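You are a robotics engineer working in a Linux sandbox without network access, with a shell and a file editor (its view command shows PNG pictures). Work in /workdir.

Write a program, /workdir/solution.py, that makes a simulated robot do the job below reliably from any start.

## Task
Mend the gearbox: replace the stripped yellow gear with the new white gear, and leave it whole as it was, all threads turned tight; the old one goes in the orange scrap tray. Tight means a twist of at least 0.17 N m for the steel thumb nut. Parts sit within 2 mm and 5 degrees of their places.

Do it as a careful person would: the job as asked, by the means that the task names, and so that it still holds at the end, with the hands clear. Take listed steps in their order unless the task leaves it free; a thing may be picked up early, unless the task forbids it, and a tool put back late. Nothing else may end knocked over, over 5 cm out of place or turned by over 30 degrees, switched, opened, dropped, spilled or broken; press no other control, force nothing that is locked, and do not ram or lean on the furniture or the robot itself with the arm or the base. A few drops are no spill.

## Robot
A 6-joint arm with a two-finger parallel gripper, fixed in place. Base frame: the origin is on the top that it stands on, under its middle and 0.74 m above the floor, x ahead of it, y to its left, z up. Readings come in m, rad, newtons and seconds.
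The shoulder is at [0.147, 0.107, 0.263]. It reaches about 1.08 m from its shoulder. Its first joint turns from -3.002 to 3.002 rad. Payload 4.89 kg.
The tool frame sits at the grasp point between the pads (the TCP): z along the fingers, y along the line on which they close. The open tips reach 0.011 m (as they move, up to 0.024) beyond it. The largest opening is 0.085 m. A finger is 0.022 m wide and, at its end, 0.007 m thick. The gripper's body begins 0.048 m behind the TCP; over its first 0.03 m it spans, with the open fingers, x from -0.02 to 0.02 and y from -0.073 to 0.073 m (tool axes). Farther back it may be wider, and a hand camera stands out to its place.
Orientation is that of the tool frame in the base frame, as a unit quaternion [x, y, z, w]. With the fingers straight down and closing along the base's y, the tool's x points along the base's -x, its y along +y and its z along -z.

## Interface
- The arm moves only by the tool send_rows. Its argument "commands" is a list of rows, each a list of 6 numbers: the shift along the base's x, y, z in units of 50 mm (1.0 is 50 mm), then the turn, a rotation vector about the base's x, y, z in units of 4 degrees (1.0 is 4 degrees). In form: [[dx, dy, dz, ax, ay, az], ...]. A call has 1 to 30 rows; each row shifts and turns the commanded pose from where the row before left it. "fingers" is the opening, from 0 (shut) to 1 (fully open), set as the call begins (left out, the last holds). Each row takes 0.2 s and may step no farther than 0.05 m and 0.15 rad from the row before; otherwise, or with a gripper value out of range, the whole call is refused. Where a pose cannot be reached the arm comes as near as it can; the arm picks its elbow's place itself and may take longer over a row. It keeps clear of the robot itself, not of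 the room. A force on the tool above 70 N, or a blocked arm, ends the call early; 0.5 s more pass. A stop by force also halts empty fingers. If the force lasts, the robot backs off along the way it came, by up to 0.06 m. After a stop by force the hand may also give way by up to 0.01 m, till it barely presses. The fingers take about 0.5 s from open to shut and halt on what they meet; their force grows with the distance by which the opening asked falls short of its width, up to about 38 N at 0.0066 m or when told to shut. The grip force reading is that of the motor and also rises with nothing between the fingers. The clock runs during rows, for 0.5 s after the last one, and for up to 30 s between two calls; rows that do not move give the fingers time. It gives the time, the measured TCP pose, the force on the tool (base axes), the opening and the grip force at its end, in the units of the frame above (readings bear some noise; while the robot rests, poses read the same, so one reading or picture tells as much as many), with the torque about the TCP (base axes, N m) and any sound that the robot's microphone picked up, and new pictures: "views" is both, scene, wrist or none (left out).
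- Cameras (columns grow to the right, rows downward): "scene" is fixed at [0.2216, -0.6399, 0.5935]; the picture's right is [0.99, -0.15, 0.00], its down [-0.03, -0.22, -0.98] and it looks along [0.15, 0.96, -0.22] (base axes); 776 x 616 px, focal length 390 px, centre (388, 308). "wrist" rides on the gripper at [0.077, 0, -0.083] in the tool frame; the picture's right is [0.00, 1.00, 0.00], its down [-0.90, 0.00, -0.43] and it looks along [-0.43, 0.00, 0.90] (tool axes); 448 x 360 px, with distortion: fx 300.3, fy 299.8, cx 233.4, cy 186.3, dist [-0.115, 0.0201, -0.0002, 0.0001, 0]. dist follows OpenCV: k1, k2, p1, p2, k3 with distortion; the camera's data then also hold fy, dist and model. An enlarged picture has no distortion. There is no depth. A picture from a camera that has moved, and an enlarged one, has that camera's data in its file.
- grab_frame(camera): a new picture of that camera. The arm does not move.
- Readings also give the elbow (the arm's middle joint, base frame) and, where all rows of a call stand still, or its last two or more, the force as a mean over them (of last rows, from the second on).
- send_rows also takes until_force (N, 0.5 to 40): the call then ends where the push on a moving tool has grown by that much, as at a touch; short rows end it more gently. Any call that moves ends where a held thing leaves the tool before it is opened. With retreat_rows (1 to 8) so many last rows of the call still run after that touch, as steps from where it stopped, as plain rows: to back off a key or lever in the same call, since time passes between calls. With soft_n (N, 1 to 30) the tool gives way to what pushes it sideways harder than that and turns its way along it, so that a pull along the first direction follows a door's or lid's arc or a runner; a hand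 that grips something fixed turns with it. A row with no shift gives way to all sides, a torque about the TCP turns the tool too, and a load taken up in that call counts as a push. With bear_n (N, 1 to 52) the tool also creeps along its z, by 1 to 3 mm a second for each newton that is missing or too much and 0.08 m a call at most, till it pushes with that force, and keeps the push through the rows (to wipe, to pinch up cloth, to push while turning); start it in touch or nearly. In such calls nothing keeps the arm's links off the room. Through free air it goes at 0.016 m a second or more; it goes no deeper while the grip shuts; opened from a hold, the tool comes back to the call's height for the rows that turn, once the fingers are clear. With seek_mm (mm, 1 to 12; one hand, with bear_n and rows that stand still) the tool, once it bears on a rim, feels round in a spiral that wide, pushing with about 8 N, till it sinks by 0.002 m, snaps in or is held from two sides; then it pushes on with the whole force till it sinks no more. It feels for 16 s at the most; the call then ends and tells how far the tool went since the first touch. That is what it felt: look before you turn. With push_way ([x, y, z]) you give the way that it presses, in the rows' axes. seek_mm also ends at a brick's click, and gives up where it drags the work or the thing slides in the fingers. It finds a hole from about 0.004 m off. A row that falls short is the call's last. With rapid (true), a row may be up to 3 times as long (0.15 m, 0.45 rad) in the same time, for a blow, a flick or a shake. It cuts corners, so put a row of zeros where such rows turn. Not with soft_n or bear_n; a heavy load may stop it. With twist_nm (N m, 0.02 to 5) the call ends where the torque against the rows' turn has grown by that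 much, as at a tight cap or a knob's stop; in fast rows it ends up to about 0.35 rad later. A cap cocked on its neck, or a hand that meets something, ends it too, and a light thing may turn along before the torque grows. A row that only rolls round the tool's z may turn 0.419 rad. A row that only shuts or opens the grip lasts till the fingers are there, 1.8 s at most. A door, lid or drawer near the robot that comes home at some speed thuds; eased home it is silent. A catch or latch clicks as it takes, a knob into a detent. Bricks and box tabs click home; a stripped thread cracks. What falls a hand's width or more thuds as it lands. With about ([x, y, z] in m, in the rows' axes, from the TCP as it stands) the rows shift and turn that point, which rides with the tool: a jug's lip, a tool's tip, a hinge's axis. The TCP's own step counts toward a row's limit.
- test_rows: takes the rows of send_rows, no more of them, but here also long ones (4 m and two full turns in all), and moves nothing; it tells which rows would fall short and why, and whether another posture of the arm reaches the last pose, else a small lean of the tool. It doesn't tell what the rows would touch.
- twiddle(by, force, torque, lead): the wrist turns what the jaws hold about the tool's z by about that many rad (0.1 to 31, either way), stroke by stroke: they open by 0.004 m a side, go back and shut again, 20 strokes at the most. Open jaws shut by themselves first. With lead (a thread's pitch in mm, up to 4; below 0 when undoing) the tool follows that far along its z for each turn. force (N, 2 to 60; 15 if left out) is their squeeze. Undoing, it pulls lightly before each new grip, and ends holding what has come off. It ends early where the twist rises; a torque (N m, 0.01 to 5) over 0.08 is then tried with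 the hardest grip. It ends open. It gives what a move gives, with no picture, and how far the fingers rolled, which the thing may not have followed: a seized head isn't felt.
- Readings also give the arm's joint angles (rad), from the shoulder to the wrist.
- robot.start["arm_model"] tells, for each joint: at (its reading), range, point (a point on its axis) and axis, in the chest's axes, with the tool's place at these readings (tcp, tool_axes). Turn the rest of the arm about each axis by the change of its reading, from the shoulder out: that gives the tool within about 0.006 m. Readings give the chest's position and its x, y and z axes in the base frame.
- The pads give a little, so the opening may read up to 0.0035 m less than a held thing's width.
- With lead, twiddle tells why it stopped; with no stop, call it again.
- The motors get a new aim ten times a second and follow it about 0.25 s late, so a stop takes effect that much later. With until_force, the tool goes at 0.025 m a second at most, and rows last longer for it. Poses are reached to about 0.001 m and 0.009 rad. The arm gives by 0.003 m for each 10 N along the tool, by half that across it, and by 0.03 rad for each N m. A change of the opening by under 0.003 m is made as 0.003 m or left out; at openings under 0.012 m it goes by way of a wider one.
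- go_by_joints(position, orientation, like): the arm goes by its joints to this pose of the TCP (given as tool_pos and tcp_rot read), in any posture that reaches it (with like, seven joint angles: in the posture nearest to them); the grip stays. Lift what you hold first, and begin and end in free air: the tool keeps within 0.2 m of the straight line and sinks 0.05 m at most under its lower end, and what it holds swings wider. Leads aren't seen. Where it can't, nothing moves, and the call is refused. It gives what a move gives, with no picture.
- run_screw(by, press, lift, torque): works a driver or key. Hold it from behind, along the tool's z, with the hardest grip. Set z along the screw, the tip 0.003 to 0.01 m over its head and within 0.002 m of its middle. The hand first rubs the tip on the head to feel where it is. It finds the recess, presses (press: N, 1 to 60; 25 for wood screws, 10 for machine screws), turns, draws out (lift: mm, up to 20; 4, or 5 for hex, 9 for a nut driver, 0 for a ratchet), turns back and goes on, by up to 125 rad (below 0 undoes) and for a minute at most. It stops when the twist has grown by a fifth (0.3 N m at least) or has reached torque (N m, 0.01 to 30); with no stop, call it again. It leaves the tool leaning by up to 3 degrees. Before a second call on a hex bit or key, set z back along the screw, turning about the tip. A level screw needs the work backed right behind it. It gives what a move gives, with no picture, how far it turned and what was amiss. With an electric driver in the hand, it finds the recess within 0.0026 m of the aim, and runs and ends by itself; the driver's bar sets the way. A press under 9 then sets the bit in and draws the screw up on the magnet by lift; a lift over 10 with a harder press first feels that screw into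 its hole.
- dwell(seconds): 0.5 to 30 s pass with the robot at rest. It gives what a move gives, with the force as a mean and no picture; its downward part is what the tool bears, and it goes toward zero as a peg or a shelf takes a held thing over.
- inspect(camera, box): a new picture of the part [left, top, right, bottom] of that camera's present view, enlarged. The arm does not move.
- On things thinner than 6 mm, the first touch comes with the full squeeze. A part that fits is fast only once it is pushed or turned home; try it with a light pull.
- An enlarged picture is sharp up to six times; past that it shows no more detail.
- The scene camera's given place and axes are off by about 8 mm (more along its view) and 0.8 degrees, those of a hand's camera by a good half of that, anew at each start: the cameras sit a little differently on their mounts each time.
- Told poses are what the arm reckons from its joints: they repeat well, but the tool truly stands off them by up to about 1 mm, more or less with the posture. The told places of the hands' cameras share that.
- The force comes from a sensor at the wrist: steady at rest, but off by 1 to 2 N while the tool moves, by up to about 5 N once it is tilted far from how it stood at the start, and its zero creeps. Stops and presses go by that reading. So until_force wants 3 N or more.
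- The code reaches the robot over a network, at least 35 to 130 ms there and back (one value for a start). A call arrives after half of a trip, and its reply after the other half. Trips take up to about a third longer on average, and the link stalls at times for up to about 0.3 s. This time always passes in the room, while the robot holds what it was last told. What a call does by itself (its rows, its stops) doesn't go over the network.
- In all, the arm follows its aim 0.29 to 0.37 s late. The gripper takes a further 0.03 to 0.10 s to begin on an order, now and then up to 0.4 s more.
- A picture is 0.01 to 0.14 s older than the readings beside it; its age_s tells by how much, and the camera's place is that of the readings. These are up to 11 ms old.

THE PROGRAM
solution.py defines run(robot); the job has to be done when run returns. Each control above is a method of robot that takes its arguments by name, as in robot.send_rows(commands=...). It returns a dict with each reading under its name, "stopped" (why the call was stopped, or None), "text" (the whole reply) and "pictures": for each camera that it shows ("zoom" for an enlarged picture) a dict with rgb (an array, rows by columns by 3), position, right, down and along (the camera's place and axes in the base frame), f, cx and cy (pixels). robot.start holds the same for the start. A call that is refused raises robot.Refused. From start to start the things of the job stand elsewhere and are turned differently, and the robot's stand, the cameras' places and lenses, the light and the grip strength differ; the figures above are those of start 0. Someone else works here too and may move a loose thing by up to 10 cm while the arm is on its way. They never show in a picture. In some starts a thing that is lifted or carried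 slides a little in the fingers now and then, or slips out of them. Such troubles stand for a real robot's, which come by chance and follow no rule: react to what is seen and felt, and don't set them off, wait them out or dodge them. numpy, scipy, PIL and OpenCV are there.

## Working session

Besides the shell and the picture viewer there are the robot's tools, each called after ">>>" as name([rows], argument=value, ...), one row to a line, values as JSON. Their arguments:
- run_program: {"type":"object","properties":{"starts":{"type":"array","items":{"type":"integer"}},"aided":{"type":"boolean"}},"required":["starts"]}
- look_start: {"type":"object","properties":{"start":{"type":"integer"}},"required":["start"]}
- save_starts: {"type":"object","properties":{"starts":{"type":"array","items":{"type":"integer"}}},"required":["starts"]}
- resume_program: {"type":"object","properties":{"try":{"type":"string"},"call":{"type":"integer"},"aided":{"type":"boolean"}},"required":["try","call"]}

Start 0 reads:
clock: 0.0
tool_pos: [0.441, -0.1369, 0.3286]
tcp_rot: [0.001, 1.0, 0.001, 0.0]
force: [0.0, 0.0, 0.0]
moment: [0.0, 0.0, 0.0]
gripper_width: 0.0852
finger_force: 0.0
joint angles: [-0.682, -0.225, 0.0, 2.072, 1.845, 1.569, -0.681]
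elbow: [-0.0089, 0.065, 0.677]
chest position: [0.0001, -0.0001, 0.263]
chest axes: [[1.0, 0.0, 0.0], [0.0, 1.0, 0.0], [0.0, 0.0, 1.0]]
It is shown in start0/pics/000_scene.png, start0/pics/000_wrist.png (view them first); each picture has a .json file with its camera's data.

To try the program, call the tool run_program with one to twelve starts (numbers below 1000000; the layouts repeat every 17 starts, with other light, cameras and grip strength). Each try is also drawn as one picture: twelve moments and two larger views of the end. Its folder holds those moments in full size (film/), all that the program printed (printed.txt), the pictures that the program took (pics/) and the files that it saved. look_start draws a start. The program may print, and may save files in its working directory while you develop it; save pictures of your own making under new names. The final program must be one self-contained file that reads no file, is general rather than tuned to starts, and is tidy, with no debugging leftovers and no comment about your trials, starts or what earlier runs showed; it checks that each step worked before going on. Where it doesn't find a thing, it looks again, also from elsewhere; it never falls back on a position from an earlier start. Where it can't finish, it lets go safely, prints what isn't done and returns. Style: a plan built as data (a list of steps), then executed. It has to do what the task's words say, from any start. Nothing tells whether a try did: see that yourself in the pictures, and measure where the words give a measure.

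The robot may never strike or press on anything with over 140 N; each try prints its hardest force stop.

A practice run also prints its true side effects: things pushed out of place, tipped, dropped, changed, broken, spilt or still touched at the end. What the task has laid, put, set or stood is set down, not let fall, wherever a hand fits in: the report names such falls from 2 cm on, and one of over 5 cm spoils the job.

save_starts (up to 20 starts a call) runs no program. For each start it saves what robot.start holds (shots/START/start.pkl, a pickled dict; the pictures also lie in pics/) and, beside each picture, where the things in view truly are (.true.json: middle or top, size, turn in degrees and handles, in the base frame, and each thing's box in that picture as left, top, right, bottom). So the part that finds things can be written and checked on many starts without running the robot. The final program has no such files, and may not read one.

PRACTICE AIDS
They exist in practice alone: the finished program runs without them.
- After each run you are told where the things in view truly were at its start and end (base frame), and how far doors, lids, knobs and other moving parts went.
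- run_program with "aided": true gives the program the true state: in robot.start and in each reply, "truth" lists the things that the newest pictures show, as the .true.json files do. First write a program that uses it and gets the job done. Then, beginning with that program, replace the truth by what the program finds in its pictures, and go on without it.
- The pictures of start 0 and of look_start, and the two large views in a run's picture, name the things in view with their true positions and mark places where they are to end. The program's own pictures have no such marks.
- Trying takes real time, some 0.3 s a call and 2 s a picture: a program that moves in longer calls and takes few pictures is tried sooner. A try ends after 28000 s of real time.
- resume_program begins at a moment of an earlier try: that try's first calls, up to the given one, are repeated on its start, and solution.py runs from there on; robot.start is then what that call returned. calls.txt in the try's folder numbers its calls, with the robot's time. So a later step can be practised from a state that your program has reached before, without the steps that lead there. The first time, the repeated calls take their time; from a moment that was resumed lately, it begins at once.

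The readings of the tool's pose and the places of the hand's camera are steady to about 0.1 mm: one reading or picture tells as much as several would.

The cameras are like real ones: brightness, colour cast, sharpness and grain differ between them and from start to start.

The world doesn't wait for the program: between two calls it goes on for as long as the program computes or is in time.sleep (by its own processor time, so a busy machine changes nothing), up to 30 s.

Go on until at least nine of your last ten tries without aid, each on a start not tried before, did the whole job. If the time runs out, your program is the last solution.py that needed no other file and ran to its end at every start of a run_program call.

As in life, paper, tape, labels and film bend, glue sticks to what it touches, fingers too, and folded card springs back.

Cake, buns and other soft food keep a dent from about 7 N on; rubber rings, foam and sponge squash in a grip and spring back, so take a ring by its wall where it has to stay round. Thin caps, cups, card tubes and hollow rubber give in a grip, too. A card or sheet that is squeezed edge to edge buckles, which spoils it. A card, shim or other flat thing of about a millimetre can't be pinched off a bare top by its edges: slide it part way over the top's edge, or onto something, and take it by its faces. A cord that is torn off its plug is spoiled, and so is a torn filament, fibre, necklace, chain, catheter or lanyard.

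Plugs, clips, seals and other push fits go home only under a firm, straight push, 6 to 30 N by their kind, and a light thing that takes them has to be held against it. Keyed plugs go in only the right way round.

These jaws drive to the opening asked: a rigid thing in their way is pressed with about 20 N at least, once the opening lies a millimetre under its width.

```bash
cd /workdir; ls -laR . | head -50; cat start0/pics/*.json; nproc; free -g; python3 -V
```

```text
.:
total 16
drwxr-xr-x  4 agent agent 4096 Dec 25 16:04 .
drwxr-xr-x 22 root  root  4096 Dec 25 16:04 ..
drwxr-xr-x  2 agent agent 4096 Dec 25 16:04 pics
drwxr-xr-x  3 agent agent 4096 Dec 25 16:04 start0

./pics:
total 8
drwxr-xr-x 2 agent agent 4096 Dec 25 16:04 .
drwxr-xr-x 4 agent agent 4096 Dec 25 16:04 ..

./start0:
total 12
drwxr-xr-x 3 agent agent 4096 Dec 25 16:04 .
drwxr-xr-x 4 agent agent 4096 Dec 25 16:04 ..
drwxr-xr-x 2 agent agent 4096 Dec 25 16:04 pics

./start0/pics:
total 764
drwxr-xr-x 2 agent agent   4096 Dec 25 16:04 .
drwxr-xr-x 3 agent agent   4096 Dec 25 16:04 ..
-rw-r--r-- 1 agent agent    198 Jan  1  1970 000_scene.json
-rw-r--r-- 1 agent agent 554846 Jan  1  1970 000_scene.png
-rw-r--r-- 1 agent agent    270 Jan  1  1970 000_wrist.json
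-rw-r--r-- 1 agent agent 205746 Jan  1  1970 000_wrist.png
{"position": [0.2216, -0.6399, 0.5935], "right": [0.9883, -0.1525, 0.0], "down": [-0.0336, -0.2178, -0.9754], "along": [0.1487, 0.964, -0.2204], "f": 389.9, "cx": 388.0, "cy": 308.0, "age_s": 0.027}{"position": [0.3645, -0.1362, 0.4117], "right": [0.001, 1.0, 0.0015], "down": [0.903, -0.0016, 0.4296], "along": [0.4296, 0.001, -0.903], "f": 300.3, "cx": 233.4, "cy": 186.3, "fy": 299.8, "dist": [-0.115, 0.0201, -0.0002, 0.0001, 0], "model": "radial", "age_s": 0.038}2
               total        used        free      shared  buff/cache   available
Mem:               3           0           3           0           0           3
Swap:              0           0           0
Python 3.13.15
```

View /workdir/start0/pics/000_scene.png

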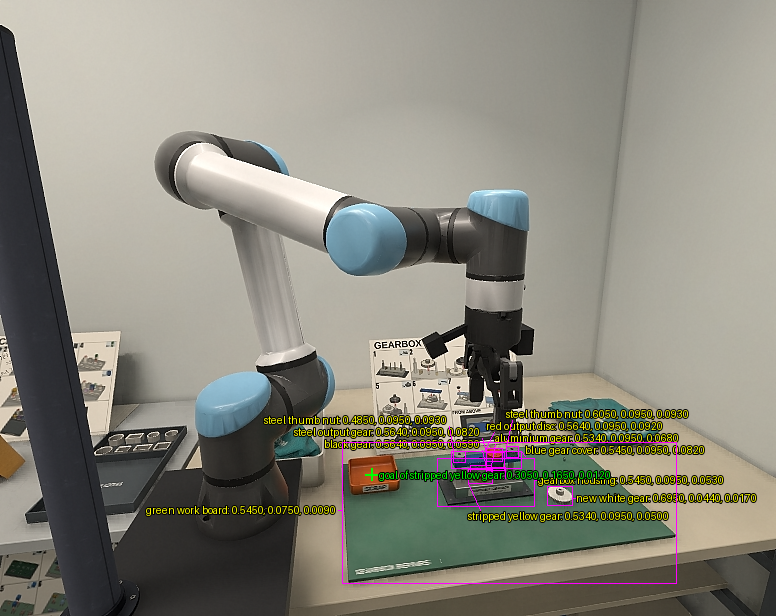

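View /workdir/start0/pics/000_wrist.png

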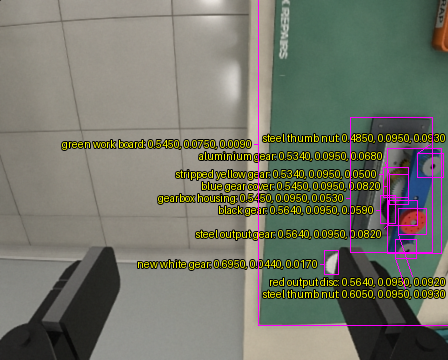

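>>> save_starts(starts=[0,1,2,3,4,5,6,7,8,9,10,11,12,13,14,15,16])

```text
shots/0: start.pkl, pics/000_scene.true.json, pics/000_wrist.true.json
shots/1: start.pkl, pics/000_scene.true.json, pics/000_wrist.true.json
shots/2: start.pkl, pics/000_scene.true.json, pics/000_wrist.true.json
shots/3: start.pkl, pics/000_scene.true.json, pics/000_wrist.true.json
shots/4: start.pkl, pics/000_scene.true.json, pics/000_wrist.true.json
shots/5: start.pkl, pics/000_scene.true.json, pics/000_wrist.true.json
shots/6: start.pkl, pics/000_scene.true.json, pics/000_wrist.true.json
shots/7: start.pkl, pics/000_scene.true.json, pics/000_wrist.true.json
shots/8: start.pkl, pics/000_scene.true.json, pics/000_wrist.true.json
shots/9: start.pkl, pics/000_scene.true.json, pics/000_wrist.true.json
shots/10: start.pkl, pics/000_scene.true.json, pics/000_wrist.true.json
shots/11: start.pkl, pics/000_scene.true.json, pics/000_wrist.true.json
shots/12: start.pkl, pics/000_scene.true.json, pics/000_wrist.true.json
shots/13: start.pkl, pics/000_scene.true.json, pics/000_wrist.true.json
shots/14: start.pkl, pics/000_scene.true.json, pics/000_wrist.true.json
shots/15: start.pkl, pics/000_scene.true.json, pics/000_wrist.true.json
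shots/16: start.pkl, pics/000_scene.true.json, pics/000_wrist.true.json
```

```bash
cd /workdir; ls -R shots/0; cat shots/0/pics/000_scene.true.json; echo; python3 -c "
import pickle
d=pickle.load(open('shots/0/start.pkl','rb'))
for k,v in d.items():
    if k=='pictures':
        for c,p in v.items(): print(c,{a:(b if a!='rgb' else b.shape) for a,b in p.items()})
    else: print(k,repr(v))
"; pip list 2>/dev/null
```

```text
shots/0:
pics
start.pkl

shots/0/pics:
000_scene.json
000_scene.png
000_scene.true.json
000_wrist.json
000_wrist.png
000_wrist.true.json
{"time_s": 0.0, "things": [{"name": "new white gear", "centre": [0.695, 0.044, 0.017], "size": [0.047, 0.047, 0.018], "yaw": 160.0, "tilt": 0, "foot_top_z": [0.008, 0.026], "box": [547, 486, 572, 505]}, {"name": "black gear", "centre": [0.564, 0.095, 0.059], "size": [0.045, 0.045, 0.018], "yaw": 0.0, "tilt": 0, "foot_top_z": [0.05, 0.068], "box": [486, 467, 505, 478]}, {"name": "aluminium gear", "centre": [0.534, 0.095, 0.068], "size": [0.043, 0.043, 0.018], "yaw": 0.0, "tilt": 0, "foot_top_z": [0.059, 0.077], "box": [470, 465, 491, 475]}, {"name": "steel output gear", "centre": [0.564, 0.095, 0.082], "size": [0.039, 0.039, 0.027], "yaw": 0.0, "tilt": 0, "foot_top_z": [0.068, 0.095], "box": [486, 452, 504, 470]}, {"name": "blue gear cover", "centre": [0.545, 0.095, 0.082], "size": [0.148, 0.03, 0.008], "yaw": 0.0, "tilt": 0, "foot_top_z": [0.078, 0.086], "box": [451, 451, 521, 468]}, {"name": "red output disc", "centre": [0.564, 0.095, 0.092], "size": [0.034, 0.034, 0.009], "yaw": 0.0, "tilt": 0, "foot_top_z": [0.087, 0.096], "box": [486, 448, 502, 461]}, {"name": "steel thumb nut", "centre": [0.485, 0.095, 0.093], "size": [0.024, 0.024, 0.014], "yaw": 0.0, "tilt": 0, "foot_top_z": [0.086, 0.1], "box": [453, 451,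 465, 462]}, {"name": "steel thumb nut", "centre": [0.605, 0.095, 0.093], "size": [0.024, 0.024, 0.014], "yaw": 0.0, "tilt": 0, "foot_top_z": [0.086, 0.1], "box": [506, 446, 518, 457]}, {"name": "stripped yellow gear", "centre": [0.534, 0.095, 0.05], "size": [0.047, 0.047, 0.018], "yaw": 0.0, "tilt": 0, "foot_top_z": [0.041, 0.059], "box": [468, 469, 492, 483]}, {"name": "gear scrap", "top": [0.305, 0.165, 0.012], "size": [0.104, 0.094], "yaw": 0.0}, {"name": "gearbox housing", "centre": [0.545, 0.095, 0.053], "size": [0.192, 0.084, 0.089], "yaw": 0.0, "tilt": 0, "foot_top_z": [0.008, 0.097], "box": [437, 458, 534, 506]}, {"name": "green work board", "centre": [0.545, 0.075, 0.009], "size": [0.62, 0.32, 0.017], "yaw": 0.0, "tilt": 0, "foot_top_z": [0.0, 0.017], "box": [342, 442, 676, 583]}]}
stopped None
text 'clock: 0.0\ntool_pos: [0.441, -0.1369, 0.3286]\ntcp_rot: [0.001, 1.0, 0.001, 0.0]\nforce: [0.0, 0.0, 0.0]\nmoment: [0.0, 0.0, 0.0]\ngripper_width: 0.0852\nfinger_force: 0.0\njoint angles: [-0.682, -0.225, 0.0, 2.072, 1.845, 1.569, -0.681]\nelbow: [-0.0089, 0.065, 0.677]\nchest position: [0.0001, -0.0001, 0.263]\nchest axes: [[1.0, 0.0, 0.0], [0.0, 1.0, 0.0], [0.0, 0.0, 1.0]]'
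clock 0.0
tool_pos [0.441, -0.1369, 0.3286]
tcp_rot [0.001, 1.0, 0.001, 0.0]
force [0.0, 0.0, 0.0]
moment [0.0, 0.0, 0.0]
gripper_width 0.0852
finger_force 0.0
joint angles [-0.682, -0.225, 0.0, 2.072, 1.845, 1.569, -0.681]
elbow [-0.0089, 0.065, 0.677]
chest position [0.0001, -0.0001, 0.263]
chest axes [[1.0, 0.0, 0.0], [0.0, 1.0, 0.0], [0.0, 0.0, 1.0]]
scene {'position': array([ 0.2216, -0.6399,  0.5935]), 'right': array([ 0.9883, -0.1525,  0.    ]), 'down': array([-0.0336, -0.2178, -0.9754]), 'along': array([ 0.1487,  0.964 , -0.2204]), 'f': 389.9, 'cx': 388.0, 'cy': 308.0, 'age_s': 0.027, 'rgb': (616, 776, 3)}
wrist {'position': array([ 0.3645, -0.1362,  0.4117]), 'right': array([0.001 , 1.    , 0.0015]), 'down': array([ 0.903 , -0.0016,  0.4296]), 'along': array([ 0.4296,  0.001 , -0.903 ]), 'f': 300.3, 'cx': 233.4, 'cy': 186.3, 'fy': 299.8, 'dist': array([-1.15e-01,  2.01e-02, -2.00e-04,  1.00e-04,  0.00e+00]), 'model': 'radial', 'age_s': 0.038, 'rgb': (360, 448, 3)}
arm_model {'at': [-0.68312, -0.22567, 0.0, 2.07171, 1.84551, 1.56975, -0.68138], 'range': [[-2.96706, 2.96706], [-1.65806, 1.95477], [0.0, 0.0], [0.03491, 2.86234], [-1.15192, 4.76475], [-2.96706, 2.96706], [-3.05433, 3.05433]], 'point': [[0.06, 0.0, 0.0], [0.1471, 0.107, 0.0], [0.1471, 0.107, 0.0], [-0.0093, 0.0654, 0.4143], [0.2833, -0.1727, 0.3077], [0.3634, -0.0742, 0.3077], [0.441, -0.1372, 0.2076]], 'axis': [[0.0, 0.0, 1.0], [0.6312, 0.7756, 0.0], [0.0, 0.0, 0.0], [0.6312, 0.7756, 0.0], [-0.6312, -0.7756, 0.0], [-0.7756, 0.6312, 0.0007], [0.0001, 0.0012, -1.0]], 'slides': [False, False, False, False, False, False, False], 'tcp': [0.441, -0.137, 0.0656], 'tool_axes': [[-1.0, 0.0017, -0.0001], [0.0017, 1.0, 0.0012], [0.0001, 0.0012, -1.0]]}
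```

```bash
cd /workdir; python3 -c "
import pickle,json
for s in range(17):
    d=pickle.load(open(f'shots/{s}/start.pkl','rb'))
    print('==',s,d['tool_pos'],d['tcp_rot'],d['joint angles'], d['chest position'])
    sc=d['scene']; print('  scene',sc['position'],sc['along'],sc['f'],sc['rgb'].shape,'wrist',d['wrist']['f'],d['wrist']['rgb'].shape,d['wrist']['position'], d['wrist']['along'])
    t=json.load(open(f'shots/{s}/pics/000_scene.true.json'))
    for th in t['things']:
        print('   ',th['name'],th.get('centre',th.get('top')),th['size'],th['yaw'],th.get('foot_top_z'))
"
```

```text
== 0 [0.441, -0.1369, 0.3286] [0.001, 1.0, 0.001, 0.0] [-0.682, -0.225, 0.0, 2.072, 1.845, 1.569, -0.681] [0.0001, -0.0001, 0.263]Traceback (most recent call last):
  File "<string>", line 6, in <module>
    sc=d['scene']; print('  scene',sc['position'],sc['along'],sc['f'],sc['rgb'].shape,'wrist',d['wrist']['f'],d['wrist']['rgb'].shape,d['wrist']['position'], d['wrist']['along'])
       ~^^^^^^^^^
KeyError: 'scene'
```

```bash
cd /workdir; mkdir -p v; python3 -c "
import pickle,json,numpy as np
from PIL import Image
ims=[]
for s in range(17):
    d=pickle.load(open(f'shots/{s}/start.pkl','rb'))
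    ims.append(Image.fromarray(d['scene']['rgb']))
for k in range(3):
    W=Image.new('RGB',(776*3,616*2))
    for i,im in enumerate(ims[k*6:k*6+6]): W.paste(im,((i%3)*776,(i//3)*616))
    W.save(f'v/scenes{k}.png')
ims[0].crop((330,320,690,600)).resize((1440,1120),Image.LANCZOS).save('v/s0crop.png')
"
```

```text
Traceback (most recent call last):
  File "<string>", line 7, in <module>
    ims.append(Image.fromarray(d['scene']['rgb']))
                               ~^^^^^^^^^
KeyError: 'scene'
```

```bash
cd /workdir; python3 -c "
import pickle,json
for s in range(17):
    d=pickle.load(open(f'shots/{s}/start.pkl','rb'))
    print('==',s,d['tool_pos'],d['tcp_rot'],d['joint angles'], d['chest position'])
    p=d['pictures']
    sc=p['scene']; print('  scene',sc['position'],sc['along'],sc['f'],sc['rgb'].shape,'wrist',p['wrist']['f'],p['wrist']['rgb'].shape,p['wrist']['position'], p['wrist']['along'])
    t=json.load(open(f'shots/{s}/pics/000_scene.true.json'))
    for th in t['things']:
        print('   ',th['name'],th.get('centre',th.get('top')),th['size'],th['yaw'],th.get('foot_top_z'))
"
```

```text
== 0 [0.441, -0.1369, 0.3286] [0.001, 1.0, 0.001, 0.0] [-0.682, -0.225, 0.0, 2.072, 1.845, 1.569, -0.681] [0.0001, -0.0001, 0.263]
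  scene [ 0.2216 -0.6399  0.5935] [ 0.1487  0.964  -0.2204] 389.9 (616, 776, 3) wrist 300.3 (360, 448, 3) [ 0.3645 -0.1362  0.4117] [ 0.4296  0.001  -0.903 ]
    new white gear [0.695, 0.044, 0.017] [0.047, 0.047, 0.018] 160.0 [0.008, 0.026]
    black gear [0.564, 0.095, 0.059] [0.045, 0.045, 0.018] 0.0 [0.05, 0.068]
    aluminium gear [0.534, 0.095, 0.068] [0.043, 0.043, 0.018] 0.0 [0.059, 0.077]
    steel output gear [0.564, 0.095, 0.082] [0.039, 0.039, 0.027] 0.0 [0.068, 0.095]
    blue gear cover [0.545, 0.095, 0.082] [0.148, 0.03, 0.008] 0.0 [0.078, 0.086]
    red output disc [0.564, 0.095, 0.092] [0.034, 0.034, 0.009] 0.0 [0.087, 0.096]
    steel thumb nut [0.485, 0.095, 0.093] [0.024, 0.024, 0.014] 0.0 [0.086, 0.1]
    steel thumb nut [0.605, 0.095, 0.093] [0.024, 0.024, 0.014] 0.0 [0.086, 0.1]
    stripped yellow gear [0.534, 0.095, 0.05] [0.047, 0.047, 0.018] 0.0 [0.041, 0.059]
    gear scrap [0.305, 0.165, 0.012] [0.104, 0.094] 0.0 None
    gearbox housing [0.545, 0.095, 0.053] [0.192, 0.084, 0.089] 0.0 [0.008, 0.097]
    green work board [0.545, 0.075, 0.009] [0.62, 0.32, 0.017] 0.0 [0.0, 0.017]
== 1 [0.5493, -0.1414, 0.3235] [0.0, 1.0, 0.0, 0.0] [-0.548, 0.044, 0.0, 1.843, 1.887, 1.571, -0.548] [0.0, -0.0, 0.2628]
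  scene [ 0.4024 -0.4921  0.5895] [ 0.2281  0.7576 -0.6116] 375.6 (616, 776, 3) wrist 300.3 (360, 448, 3) [ 0.472  -0.1421  0.4066] [ 0.4317 -0.0011 -0.902 ]
    new white gear [0.842, 0.092, 0.017] [0.047, 0.047, 0.018] -145.0 [0.008, 0.026]
    black gear [0.564, 0.095, 0.059] [0.045, 0.045, 0.018] 0.0 [0.05, 0.068]
    aluminium gear [0.534, 0.095, 0.068] [0.043, 0.043, 0.018] 0.0 [0.059, 0.077]
    steel output gear [0.564, 0.095, 0.082] [0.039, 0.039, 0.027] 0.0 [0.068, 0.095]
    blue gear cover [0.545, 0.095, 0.082] [0.148, 0.03, 0.008] 0.0 [0.078, 0.086]
    red output disc [0.564, 0.095, 0.092] [0.034, 0.034, 0.009] 0.0 [0.087, 0.096]
    steel thumb nut [0.485, 0.095, 0.093] [0.024, 0.024, 0.014] 0.0 [0.086, 0.1]
    steel thumb nut [0.605, 0.095, 0.093] [0.024, 0.024, 0.014] 0.0 [0.086, 0.1]
    stripped yellow gear [0.534, 0.095, 0.05] [0.047, 0.047, 0.018] 0.0 [0.041, 0.059]
    gear scrap [0.305, 0.165, 0.012] [0.104, 0.094] 0.0 None
    gearbox housing [0.545, 0.095, 0.053] [0.192, 0.084, 0.089] 0.0 [0.008, 0.097]
    green work board [0.545, 0.075, 0.009] [0.62, 0.32, 0.017] 0.0 [0.0, 0.017]
== 2 [0.6246, -0.0565, 0.29] [0.0, 1.0, 0.0, 0.0] [-0.339, 0.208, 0.0, 1.747, 1.955, 1.571, -0.337] [-0.0002, 0.0001, 0.2633]
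  scene [ 0.0568 -0.6445  0.59  ] [ 0.6483  0.5231 -0.5532] 341.5 (616, 776, 3) wrist 300.3 (360, 448, 3) [ 0.5469 -0.0564  0.3732] [ 4.314e-01 -3.000e-04 -9.022e-01]
    new white gear [0.695, 0.059, 0.017] [0.047, 0.047, 0.018] -111.0 [0.008, 0.026]
    black gear [0.564, 0.095, 0.059] [0.045, 0.045, 0.018] 0.0 [0.05, 0.068]
    aluminium gear [0.534, 0.095, 0.068] [0.043, 0.043, 0.018] 0.0 [0.059, 0.077]
    steel output gear [0.564, 0.095, 0.082] [0.039, 0.039, 0.027] 0.0 [0.068, 0.095]
    blue gear cover [0.545, 0.095, 0.082] [0.148, 0.03, 0.008] 0.0 [0.078, 0.086]
    red output disc [0.564, 0.095, 0.092] [0.034, 0.034, 0.009] 0.0 [0.087, 0.096]
    steel thumb nut [0.485, 0.095, 0.093] [0.024, 0.024, 0.014] 0.0 [0.086, 0.1]
    steel thumb nut [0.605, 0.095, 0.093] [0.024, 0.024, 0.014] 0.0 [0.086, 0.1]
    stripped yellow gear [0.534, 0.095, 0.05] [0.047, 0.047, 0.018] 0.0 [0.041, 0.059]
    gear scrap [0.305, 0.165, 0.012] [0.104, 0.094] 0.0 None
    gearbox housing [0.545, 0.095, 0.053] [0.192, 0.084, 0.089] 0.0 [0.008, 0.097]
    green work board [0.545, 0.075, 0.009] [0.62, 0.32, 0.017] 0.0 [0.0, 0.017]
== 3 [0.39, 0.4255, 0.2964] [0.0, 1.0, 0.0, 0.0] [0.66, 0.136, 0.0, 1.815, 1.951, 1.571, 0.66] [-0.0001, 0.0, 0.2631]
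  scene [ 0.224  -0.641   0.7523] [ 0.3824  0.8603 -0.337 ] 294.6 (616, 776, 3) wrist 300.3 (360, 448, 3) [0.3123 0.4258 0.3793] [ 0.4306 -0.     -0.9026]
    new white gear [0.84, 0.1, 0.017] [0.047, 0.047, 0.018] 24.0 [0.008, 0.026]
    black gear [0.564, 0.095, 0.059] [0.045, 0.045, 0.018] 0.0 [0.05, 0.068]
    aluminium gear [0.534, 0.095, 0.068] [0.043, 0.043, 0.018] 0.0 [0.059, 0.077]
    steel output gear [0.564, 0.095, 0.082] [0.039, 0.039, 0.027] 0.0 [0.068, 0.095]
    blue gear cover [0.545, 0.095, 0.082] [0.148, 0.03, 0.008] 0.0 [0.078, 0.086]
    red output disc [0.564, 0.095, 0.092] [0.034, 0.034, 0.009] 0.0 [0.087, 0.096]
    steel thumb nut [0.485, 0.095, 0.093] [0.024, 0.024, 0.014] 0.0 [0.086, 0.1]
    steel thumb nut [0.605, 0.095, 0.093] [0.024, 0.024, 0.014] 0.0 [0.086, 0.1]
    stripped yellow gear [0.534, 0.095, 0.05] [0.047, 0.047, 0.018] 0.0 [0.041, 0.059]
    gear scrap [0.305, 0.165, 0.012] [0.104, 0.094] 0.0 None
    gearbox leaflet [0.509, 0.408, 0.133] [0.42, 0.193, 0.265] 3.0 [0.0, 0.265]
    orange scrap tray [0.305, 0.165, 0.021] [0.11, 0.1, 0.026] 0.0 [0.008, 0.034]Traceback (most recent call last):
  File "<string>", line 10, in <module>
    print('   ',th['name'],th.get('centre',th.get('top')),th['size'],th['yaw'],th.get('foot_top_z'))
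                                                          ~~^^^^^^^^
KeyError: 'size'
```

```bash
cd /workdir; mkdir -p v; python3 -c "
import pickle,json,numpy as np
from PIL import Image
ims=[]
for s in range(17):
    d=pickle.load(open(f'shots/{s}/start.pkl','rb'))
    ims.append(Image.fromarray(d['pictures']['scene']['rgb']))
for k in range(3):
    W=Image.new('RGB',(776*3,616*2))
    for i,im in enumerate(ims[k*6:k*6+6]): W.paste(im,((i%3)*776,(i//3)*616))
    W.save(f'v/scenes{k}.png')
ims[0].crop((330,320,690,600)).resize((1440,1120),Image.LANCZOS).save('v/s0crop.png')
"
```

```text
(no output)
```

```bash
cd /workdir; python3 -c "
import pickle,json
for s in range(17):
    d=pickle.load(open(f'shots/{s}/start.pkl','rb'))
    print('==',s,d['tool_pos'],d['tcp_rot'],d['joint angles'][-1])
    p=d['pictures']
    sc=p['scene']; print('  scene',sc['position'],sc['along'],sc['f'])
    t=json.load(open(f'shots/{s}/pics/000_scene.true.json'))
    for th in t['things']:
        if th['name'] in ('black gear','aluminium gear','steel output gear','blue gear cover','steel thumb nut','gear scrap'): continue
        print('   ',th['name'],th.get('centre',th.get('top')),th.get('size'),th.get('yaw'), th if 'size' not in th else '')
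"
```

```text
== 0 [0.441, -0.1369, 0.3286] [0.001, 1.0, 0.001, 0.0] -0.681
  scene [ 0.2216 -0.6399  0.5935] [ 0.1487  0.964  -0.2204] 389.9
    new white gear [0.695, 0.044, 0.017] [0.047, 0.047, 0.018] 160.0 
    red output disc [0.564, 0.095, 0.092] [0.034, 0.034, 0.009] 0.0 
    stripped yellow gear [0.534, 0.095, 0.05] [0.047, 0.047, 0.018] 0.0 
    gearbox housing [0.545, 0.095, 0.053] [0.192, 0.084, 0.089] 0.0 
    green work board [0.545, 0.075, 0.009] [0.62, 0.32, 0.017] 0.0 
== 1 [0.5493, -0.1414, 0.3235] [0.0, 1.0, 0.0, 0.0] -0.548
  scene [ 0.4024 -0.4921  0.5895] [ 0.2281  0.7576 -0.6116] 375.6
    new white gear [0.842, 0.092, 0.017] [0.047, 0.047, 0.018] -145.0 
    red output disc [0.564, 0.095, 0.092] [0.034, 0.034, 0.009] 0.0 
    stripped yellow gear [0.534, 0.095, 0.05] [0.047, 0.047, 0.018] 0.0 
    gearbox housing [0.545, 0.095, 0.053] [0.192, 0.084, 0.089] 0.0 
    green work board [0.545, 0.075, 0.009] [0.62, 0.32, 0.017] 0.0 
== 2 [0.6246, -0.0565, 0.29] [0.0, 1.0, 0.0, 0.0] -0.337
  scene [ 0.0568 -0.6445  0.59  ] [ 0.6483  0.5231 -0.5532] 341.5
    new white gear [0.695, 0.059, 0.017] [0.047, 0.047, 0.018] -111.0 
    red output disc [0.564, 0.095, 0.092] [0.034, 0.034, 0.009] 0.0 
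    stripped yellow gear [0.534, 0.095, 0.05] [0.047, 0.047, 0.018] 0.0 
    gearbox housing [0.545, 0.095, 0.053] [0.192, 0.084, 0.089] 0.0 
    green work board [0.545, 0.075, 0.009] [0.62, 0.32, 0.017] 0.0 
== 3 [0.39, 0.4255, 0.2964] [0.0, 1.0, 0.0, 0.0] 0.66
  scene [ 0.224  -0.641   0.7523] [ 0.3824  0.8603 -0.337 ] 294.6
    new white gear [0.84, 0.1, 0.017] [0.047, 0.047, 0.018] 24.0 
    red output disc [0.564, 0.095, 0.092] [0.034, 0.034, 0.009] 0.0 
    stripped yellow gear [0.534, 0.095, 0.05] [0.047, 0.047, 0.018] 0.0 
    gearbox leaflet [0.509, 0.408, 0.133] [0.42, 0.193, 0.265] 3.0 
    orange scrap tray [0.305, 0.165, 0.021] [0.11, 0.1, 0.026] 0.0 
    teal t-shirt [0.071, 0.305, 0.039] None None {'name': 'teal t-shirt', 'centre': [0.071, 0.305, 0.039], 'corners': [[0.033, 0.22, 0.014], [0.18, 0.237, 0.008], [0.1, 0.405, 0.01], [-0.029, 0.369, 0.012]], 'top_z': 0.131, 'own_corners': [[0.152, 0.3, 0.006], [0.076, 0.282, 0.005], [0.055, 0.403, 0.005], [0.132, 0.232, 0.007]], 'lies_open': 0.17, 'neck': [-0.021, 0.358, 0.006], 'box': [223, 397, 271, 442]}
    white basket [0.08, 0.315, 0.04] [0.3, 0.23, 0.08] 90.0 
== 4 [0.4382, -0.2243, 0.3172] [-0.001, 1.0, 0.0, 0.0] -0.845
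  scene [ 0.0557 -0.4947  0.5889] [ 0.543   0.5054 -0.6707] 382.0
    new white gear [0.864, 0.122, 0.015] [0.047, 0.047, 0.018] 55.0 
    red output disc [0.564, 0.095, 0.092] [0.034, 0.034, 0.009] 0.0 
    stripped yellow gear [0.534, 0.095, 0.05] [0.047, 0.047, 0.018] 0.0 
    gearbox housing [0.545, 0.095, 0.053] [0.192, 0.084, 0.089] 0.0 
    green work board [0.545, 0.075, 0.009] [0.62, 0.32, 0.017] 0.0 
== 5 [0.3047, 0.3383, 0.2647] [0.0, 1.0, 0.0, 0.0] 0.618
  scene [ 0.0558 -0.6441  0.5894] [ 0.5518  0.5626 -0.6156] 357.0
    new white gear [0.702, 0.045, 0.017] [0.047, 0.047, 0.018] 111.0 
    red output disc [0.564, 0.095, 0.092] [0.034, 0.034, 0.009] 0.0 
    stripped yellow gear [0.534, 0.095, 0.05] [0.047, 0.047, 0.018] 0.0 
    gearbox leaflet [0.47, 0.388, 0.133] [0.42, 0.193, 0.265] -1.0 
    orange scrap tray [0.305, 0.165, 0.021] [0.11, 0.1, 0.026] 0.0 
    teal t-shirt [0.071, 0.305, 0.039] None None {'name': 'teal t-shirt', 'centre': [0.071, 0.305, 0.039], 'corners': [[0.033, 0.22, 0.014], [0.18, 0.237, 0.008], [0.1, 0.405, 0.01], [-0.029, 0.369, 0.012]], 'top_z': 0.131, 'own_corners': [[0.152, 0.3, 0.006], [0.076, 0.282, 0.005], [0.055, 0.403, 0.005], [0.132, 0.232, 0.007]], 'lies_open': 0.17, 'neck': [-0.021, 0.358, 0.006], 'box': [72, 290, 179, 329]}
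    white basket [0.08, 0.315, 0.04] [0.3, 0.23, 0.08] 90.0 
    gearbox housing [0.545, 0.095, 0.053] [0.192, 0.084, 0.089] 0.0 
    green work board [0.545, 0.075, 0.009] [0.62, 0.32, 0.017] 0.0 
== 6 [0.5342, 0.1732, 0.3479] [0.0, 1.0, 0.0, 0.0] 0.082
  scene [ 0.403  -0.6405  0.5925] [ 0.2777  0.9061 -0.3193] 378.8
    new white gear [0.785, 0.067, 0.017] [0.047, 0.047, 0.018] -35.0 
    red output disc [0.564, 0.095, 0.092] [0.034, 0.034, 0.009] 0.0 
    stripped yellow gear [0.534, 0.095, 0.05] [0.047, 0.047, 0.018] 0.0 
    gearbox housing [0.545, 0.095, 0.053] [0.192, 0.084, 0.089] 0.0 
    green work board [0.545, 0.075, 0.009] [0.62, 0.32, 0.017] 0.0 
    gearbox leaflet [0.465, 0.411, 0.133] [0.42, 0.193, 0.265] -9.0 
    orange scrap tray [0.305, 0.165, 0.021] [0.11, 0.1, 0.026] 0.0 
== 7 [0.4389, 0.11, 0.3344] [0.0, 1.0, 0.0, 0.0] -0.065
  scene [ 0.4026 -0.6399  0.5946] [ 0.2477  0.9605 -0.1265] 329.2
    new white gear [0.813, 0.121, 0.017] [0.047, 0.047, 0.018] -147.0 
    red output disc [0.564, 0.095, 0.092] [0.034, 0.034, 0.009] 0.0 
    stripped yellow gear [0.534, 0.095, 0.05] [0.047, 0.047, 0.018] 0.0 
    gearbox housing [0.545, 0.095, 0.053] [0.192, 0.084, 0.089] 0.0 
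    green work board [0.545, 0.075, 0.009] [0.62, 0.32, 0.017] 0.0 
    orange scrap tray [0.305, 0.165, 0.021] [0.11, 0.1, 0.026] 0.0 
    gearbox leaflet [0.585, 0.352, 0.133] [0.42, 0.193, 0.265] -2.0 
== 8 [0.309, 0.315, 0.346] [0.0, 1.0, 0.0, 0.001] 0.564
  scene [ 0.0515 -0.6404  0.7519] [ 0.1448  0.9136 -0.3801] 377.9
    new white gear [0.787, 0.129, 0.017] [0.047, 0.047, 0.018] -128.0 
    red output disc [0.564, 0.095, 0.092] [0.034, 0.034, 0.009] 0.0 
    stripped yellow gear [0.534, 0.095, 0.05] [0.047, 0.047, 0.018] 0.0 
    gearbox leaflet [0.534, 0.393, 0.133] [0.42, 0.193, 0.265] 9.0 
    orange scrap tray [0.305, 0.165, 0.021] [0.11, 0.1, 0.026] 0.0 
    teal t-shirt [0.071, 0.305, 0.039] None None {'name': 'teal t-shirt', 'centre': [0.071, 0.305, 0.039], 'corners': [[0.033, 0.22, 0.014], [0.18, 0.237, 0.008], [0.1, 0.405, 0.01], [-0.029, 0.369, 0.012]], 'top_z': 0.131, 'own_corners': [[0.152, 0.3, 0.006], [0.076, 0.282, 0.005], [0.055, 0.403, 0.005], [0.132, 0.232, 0.007]], 'lies_open': 0.17, 'neck': [-0.021, 0.358, 0.006], 'box': [372, 406, 383, 429]}
    white basket [0.08, 0.315, 0.04] [0.3, 0.23, 0.08] 90.0 
== 9 [0.4708, -0.1714, 0.3442] [0.0, 1.0, 0.0, 0.0] -0.702
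  scene [ 0.052  -0.6403  0.7525] [ 0.1861  0.9273 -0.3249] 322.3
    new white gear [0.754, 0.106, 0.017] [0.047, 0.047, 0.018] -72.0 
    red output disc [0.564, 0.095, 0.092] [0.034, 0.034, 0.009] 0.0 
    stripped yellow gear [0.534, 0.095, 0.05] [0.047, 0.047, 0.018] 0.0 
    gearbox housing [0.545, 0.095, 0.053] [0.192, 0.084, 0.089] 0.0 
    green work board [0.545, 0.075, 0.009] [0.62, 0.32, 0.017] 0.0 
== 10 [-0.2789, -0.7242, 0.4456] [0.0, 1.0, -0.001, 0.0] -2.178
  scene [ 0.0457 -0.6502  0.7463] [-0.4073 -0.0206 -0.913 ] 292.9
    new white gear [0.082, -0.68, 0.017] [0.047, 0.047, 0.018] 102.0 
    red output disc [0.095, -0.514, 0.092] [0.034, 0.034, 0.009] -90.0 
== 11 [0.4476, 0.2649, 0.2854] [-0.001, 1.0, 0.0, 0.0] 0.309
  scene [ 0.4025 -0.6415  0.7502] [ 0.2391  0.8086 -0.5376] 302.1
    new white gear [0.778, 0.126, 0.017] [0.047, 0.047, 0.018] -113.0 
    red output disc [0.564, 0.095, 0.092] [0.034, 0.034, 0.009] 0.0 
    stripped yellow gear [0.534, 0.095, 0.05] [0.047, 0.047, 0.018] 0.0 
    gearbox leaflet [0.52, 0.375, 0.133] [0.42, 0.193, 0.265] 6.0 
    orange scrap tray [0.305, 0.165, 0.021] [0.11, 0.1, 0.026] 0.0 
    gearbox housing [0.545, 0.095, 0.053] [0.192, 0.084, 0.089] 0.0 
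    green work board [0.545, 0.075, 0.009] [0.62, 0.32, 0.017] 0.0 
== 12 [0.5743, 0.1088, 0.3496] [0.001, 1.0, 0.0, -0.001] -0.049
  scene [ 0.2261 -0.6446  0.7491] [ 0.5769  0.5095 -0.6385] 337.7
    new white gear [0.796, 0.06, 0.017] [0.047, 0.047, 0.018] -26.0 
    red output disc [0.564, 0.095, 0.092] [0.034, 0.034, 0.009] 0.0 
    stripped yellow gear [0.534, 0.095, 0.05] [0.047, 0.047, 0.018] 0.0 
    gearbox housing [0.545, 0.095, 0.053] [0.192, 0.084, 0.089] 0.0 
    green work board [0.545, 0.075, 0.009] [0.62, 0.32, 0.017] 0.0 
    gearbox leaflet [0.452, 0.415, 0.133] [0.42, 0.193, 0.265] -2.0 
    orange scrap tray [0.305, 0.165, 0.021] [0.11, 0.1, 0.026] 0.0 
== 13 [0.4454, -0.043, 0.2747] [0.002, 1.0, 0.0, -0.001] -0.459
  scene [ 0.0534 -0.4904  0.5933] [ 0.3276  0.9136 -0.2409] 302.2
    new white gear [0.799, 0.123, 0.017] [0.047, 0.047, 0.018] -9.0 
    red output disc [0.564, 0.095, 0.092] [0.034, 0.034, 0.009] 0.0 
    stripped yellow gear [0.534, 0.095, 0.05] [0.047, 0.047, 0.018] 0.0 
    gearbox housing [0.545, 0.095, 0.053] [0.192, 0.084, 0.089] 0.0 
    green work board [0.545, 0.075, 0.009] [0.62, 0.32, 0.017] 0.0 
    orange scrap tray [0.305, 0.165, 0.021] [0.11, 0.1, 0.026] 0.0 
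== 14 [0.3129, 0.3149, 0.2692] [0.001, 1.0, -0.001, 0.0] 0.557
  scene [ 0.3999 -0.6425  0.5885] [-0.0071  0.7138 -0.7003] 318.8
    new white gear [0.791, 0.112, 0.017] [0.047, 0.047, 0.018] 73.0 
    red output disc [0.564, 0.095, 0.092] [0.034, 0.034, 0.009] 0.0 
    stripped yellow gear [0.534, 0.095, 0.05] [0.047, 0.047, 0.018] 0.0 
    orange scrap tray [0.305, 0.165, 0.021] [0.11, 0.1, 0.026] 0.0 
    gearbox leaflet [0.531, 0.403, 0.133] [0.42, 0.193, 0.265] -7.0 
    teal t-shirt [0.071, 0.305, 0.039] None None {'name': 'teal t-shirt', 'centre': [0.071, 0.305, 0.039], 'corners': [[0.033, 0.22, 0.014], [0.18, 0.237, 0.008], [0.1, 0.405, 0.01], [-0.029, 0.369, 0.012]], 'top_z': 0.131, 'own_corners': [[0.152, 0.3, 0.006], [0.076, 0.282, 0.005], [0.055, 0.403, 0.005], [0.132, 0.232, 0.007]], 'lies_open': 0.17, 'neck': [-0.021, 0.358, 0.006], 'box': [267, 200, 322, 242]}
    white basket [0.08, 0.315, 0.04] [0.3, 0.23, 0.08] 90.0 
    gearbox housing [0.545, 0.095, 0.053] [0.192, 0.084, 0.089] 0.0 
    green work board [0.545, 0.075, 0.009] [0.62, 0.32, 0.017] 0.0 
== 15 [0.4865, -0.2633, 0.3366] [0.0, 1.0, 0.0, 0.0] -0.824
  scene [ 0.0529 -0.6462  0.7465] [ 0.2822  0.3632 -0.888 ] 292.3
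    new white gear [0.687, 0.042, 0.017] [0.047, 0.047, 0.018] 51.0 
    red output disc [0.564, 0.095, 0.092] [0.034, 0.034, 0.009] 0.0 
    stripped yellow gear [0.534, 0.095, 0.05] [0.047, 0.047, 0.018] 0.0 
== 16 [0.3943, 0.1923, 0.271] [0.001, 1.0, 0.0, 0.0] 0.168
  scene [ 0.2248 -0.4935  0.5893] [ 0.4617  0.6282 -0.6262] 401.9
    new white gear [0.721, 0.069, 0.017] [0.047, 0.047, 0.018] 139.0 
    red output disc [0.564, 0.095, 0.092] [0.034, 0.034, 0.009] 0.0 
    stripped yellow gear [0.534, 0.095, 0.05] [0.047, 0.047, 0.018] 0.0 
    orange scrap tray [0.305, 0.165, 0.021] [0.11, 0.1, 0.026] 0.0 
    gearbox leaflet [0.532, 0.392, 0.133] [0.42, 0.193, 0.265] 6.0 
    gearbox housing [0.545, 0.095, 0.053] [0.192, 0.084, 0.089] 0.0 
    green work board [0.545, 0.075, 0.009] [0.62, 0.32, 0.017] 0.0 
    teal t-shirt [0.071, 0.305, 0.039] None None {'name': 'teal t-shirt', 'centre': [0.071, 0.305, 0.039], 'corners': [[0.033, 0.22, 0.014], [0.18, 0.237, 0.008], [0.099, 0.405, 0.01], [-0.029, 0.369, 0.012]], 'top_z': 0.131, 'own_corners': [[0.152, 0.3, 0.006], [0.076, 0.282, 0.005], [0.055, 0.403, 0.005], [0.132, 0.232, 0.007]], 'lies_open': 0.17, 'neck': [-0.021, 0.358, 0.006], 'box': [60, 307, 164, 377]}
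    white basket [0.08, 0.315, 0.04] [0.3, 0.23, 0.08] 90.0 
```

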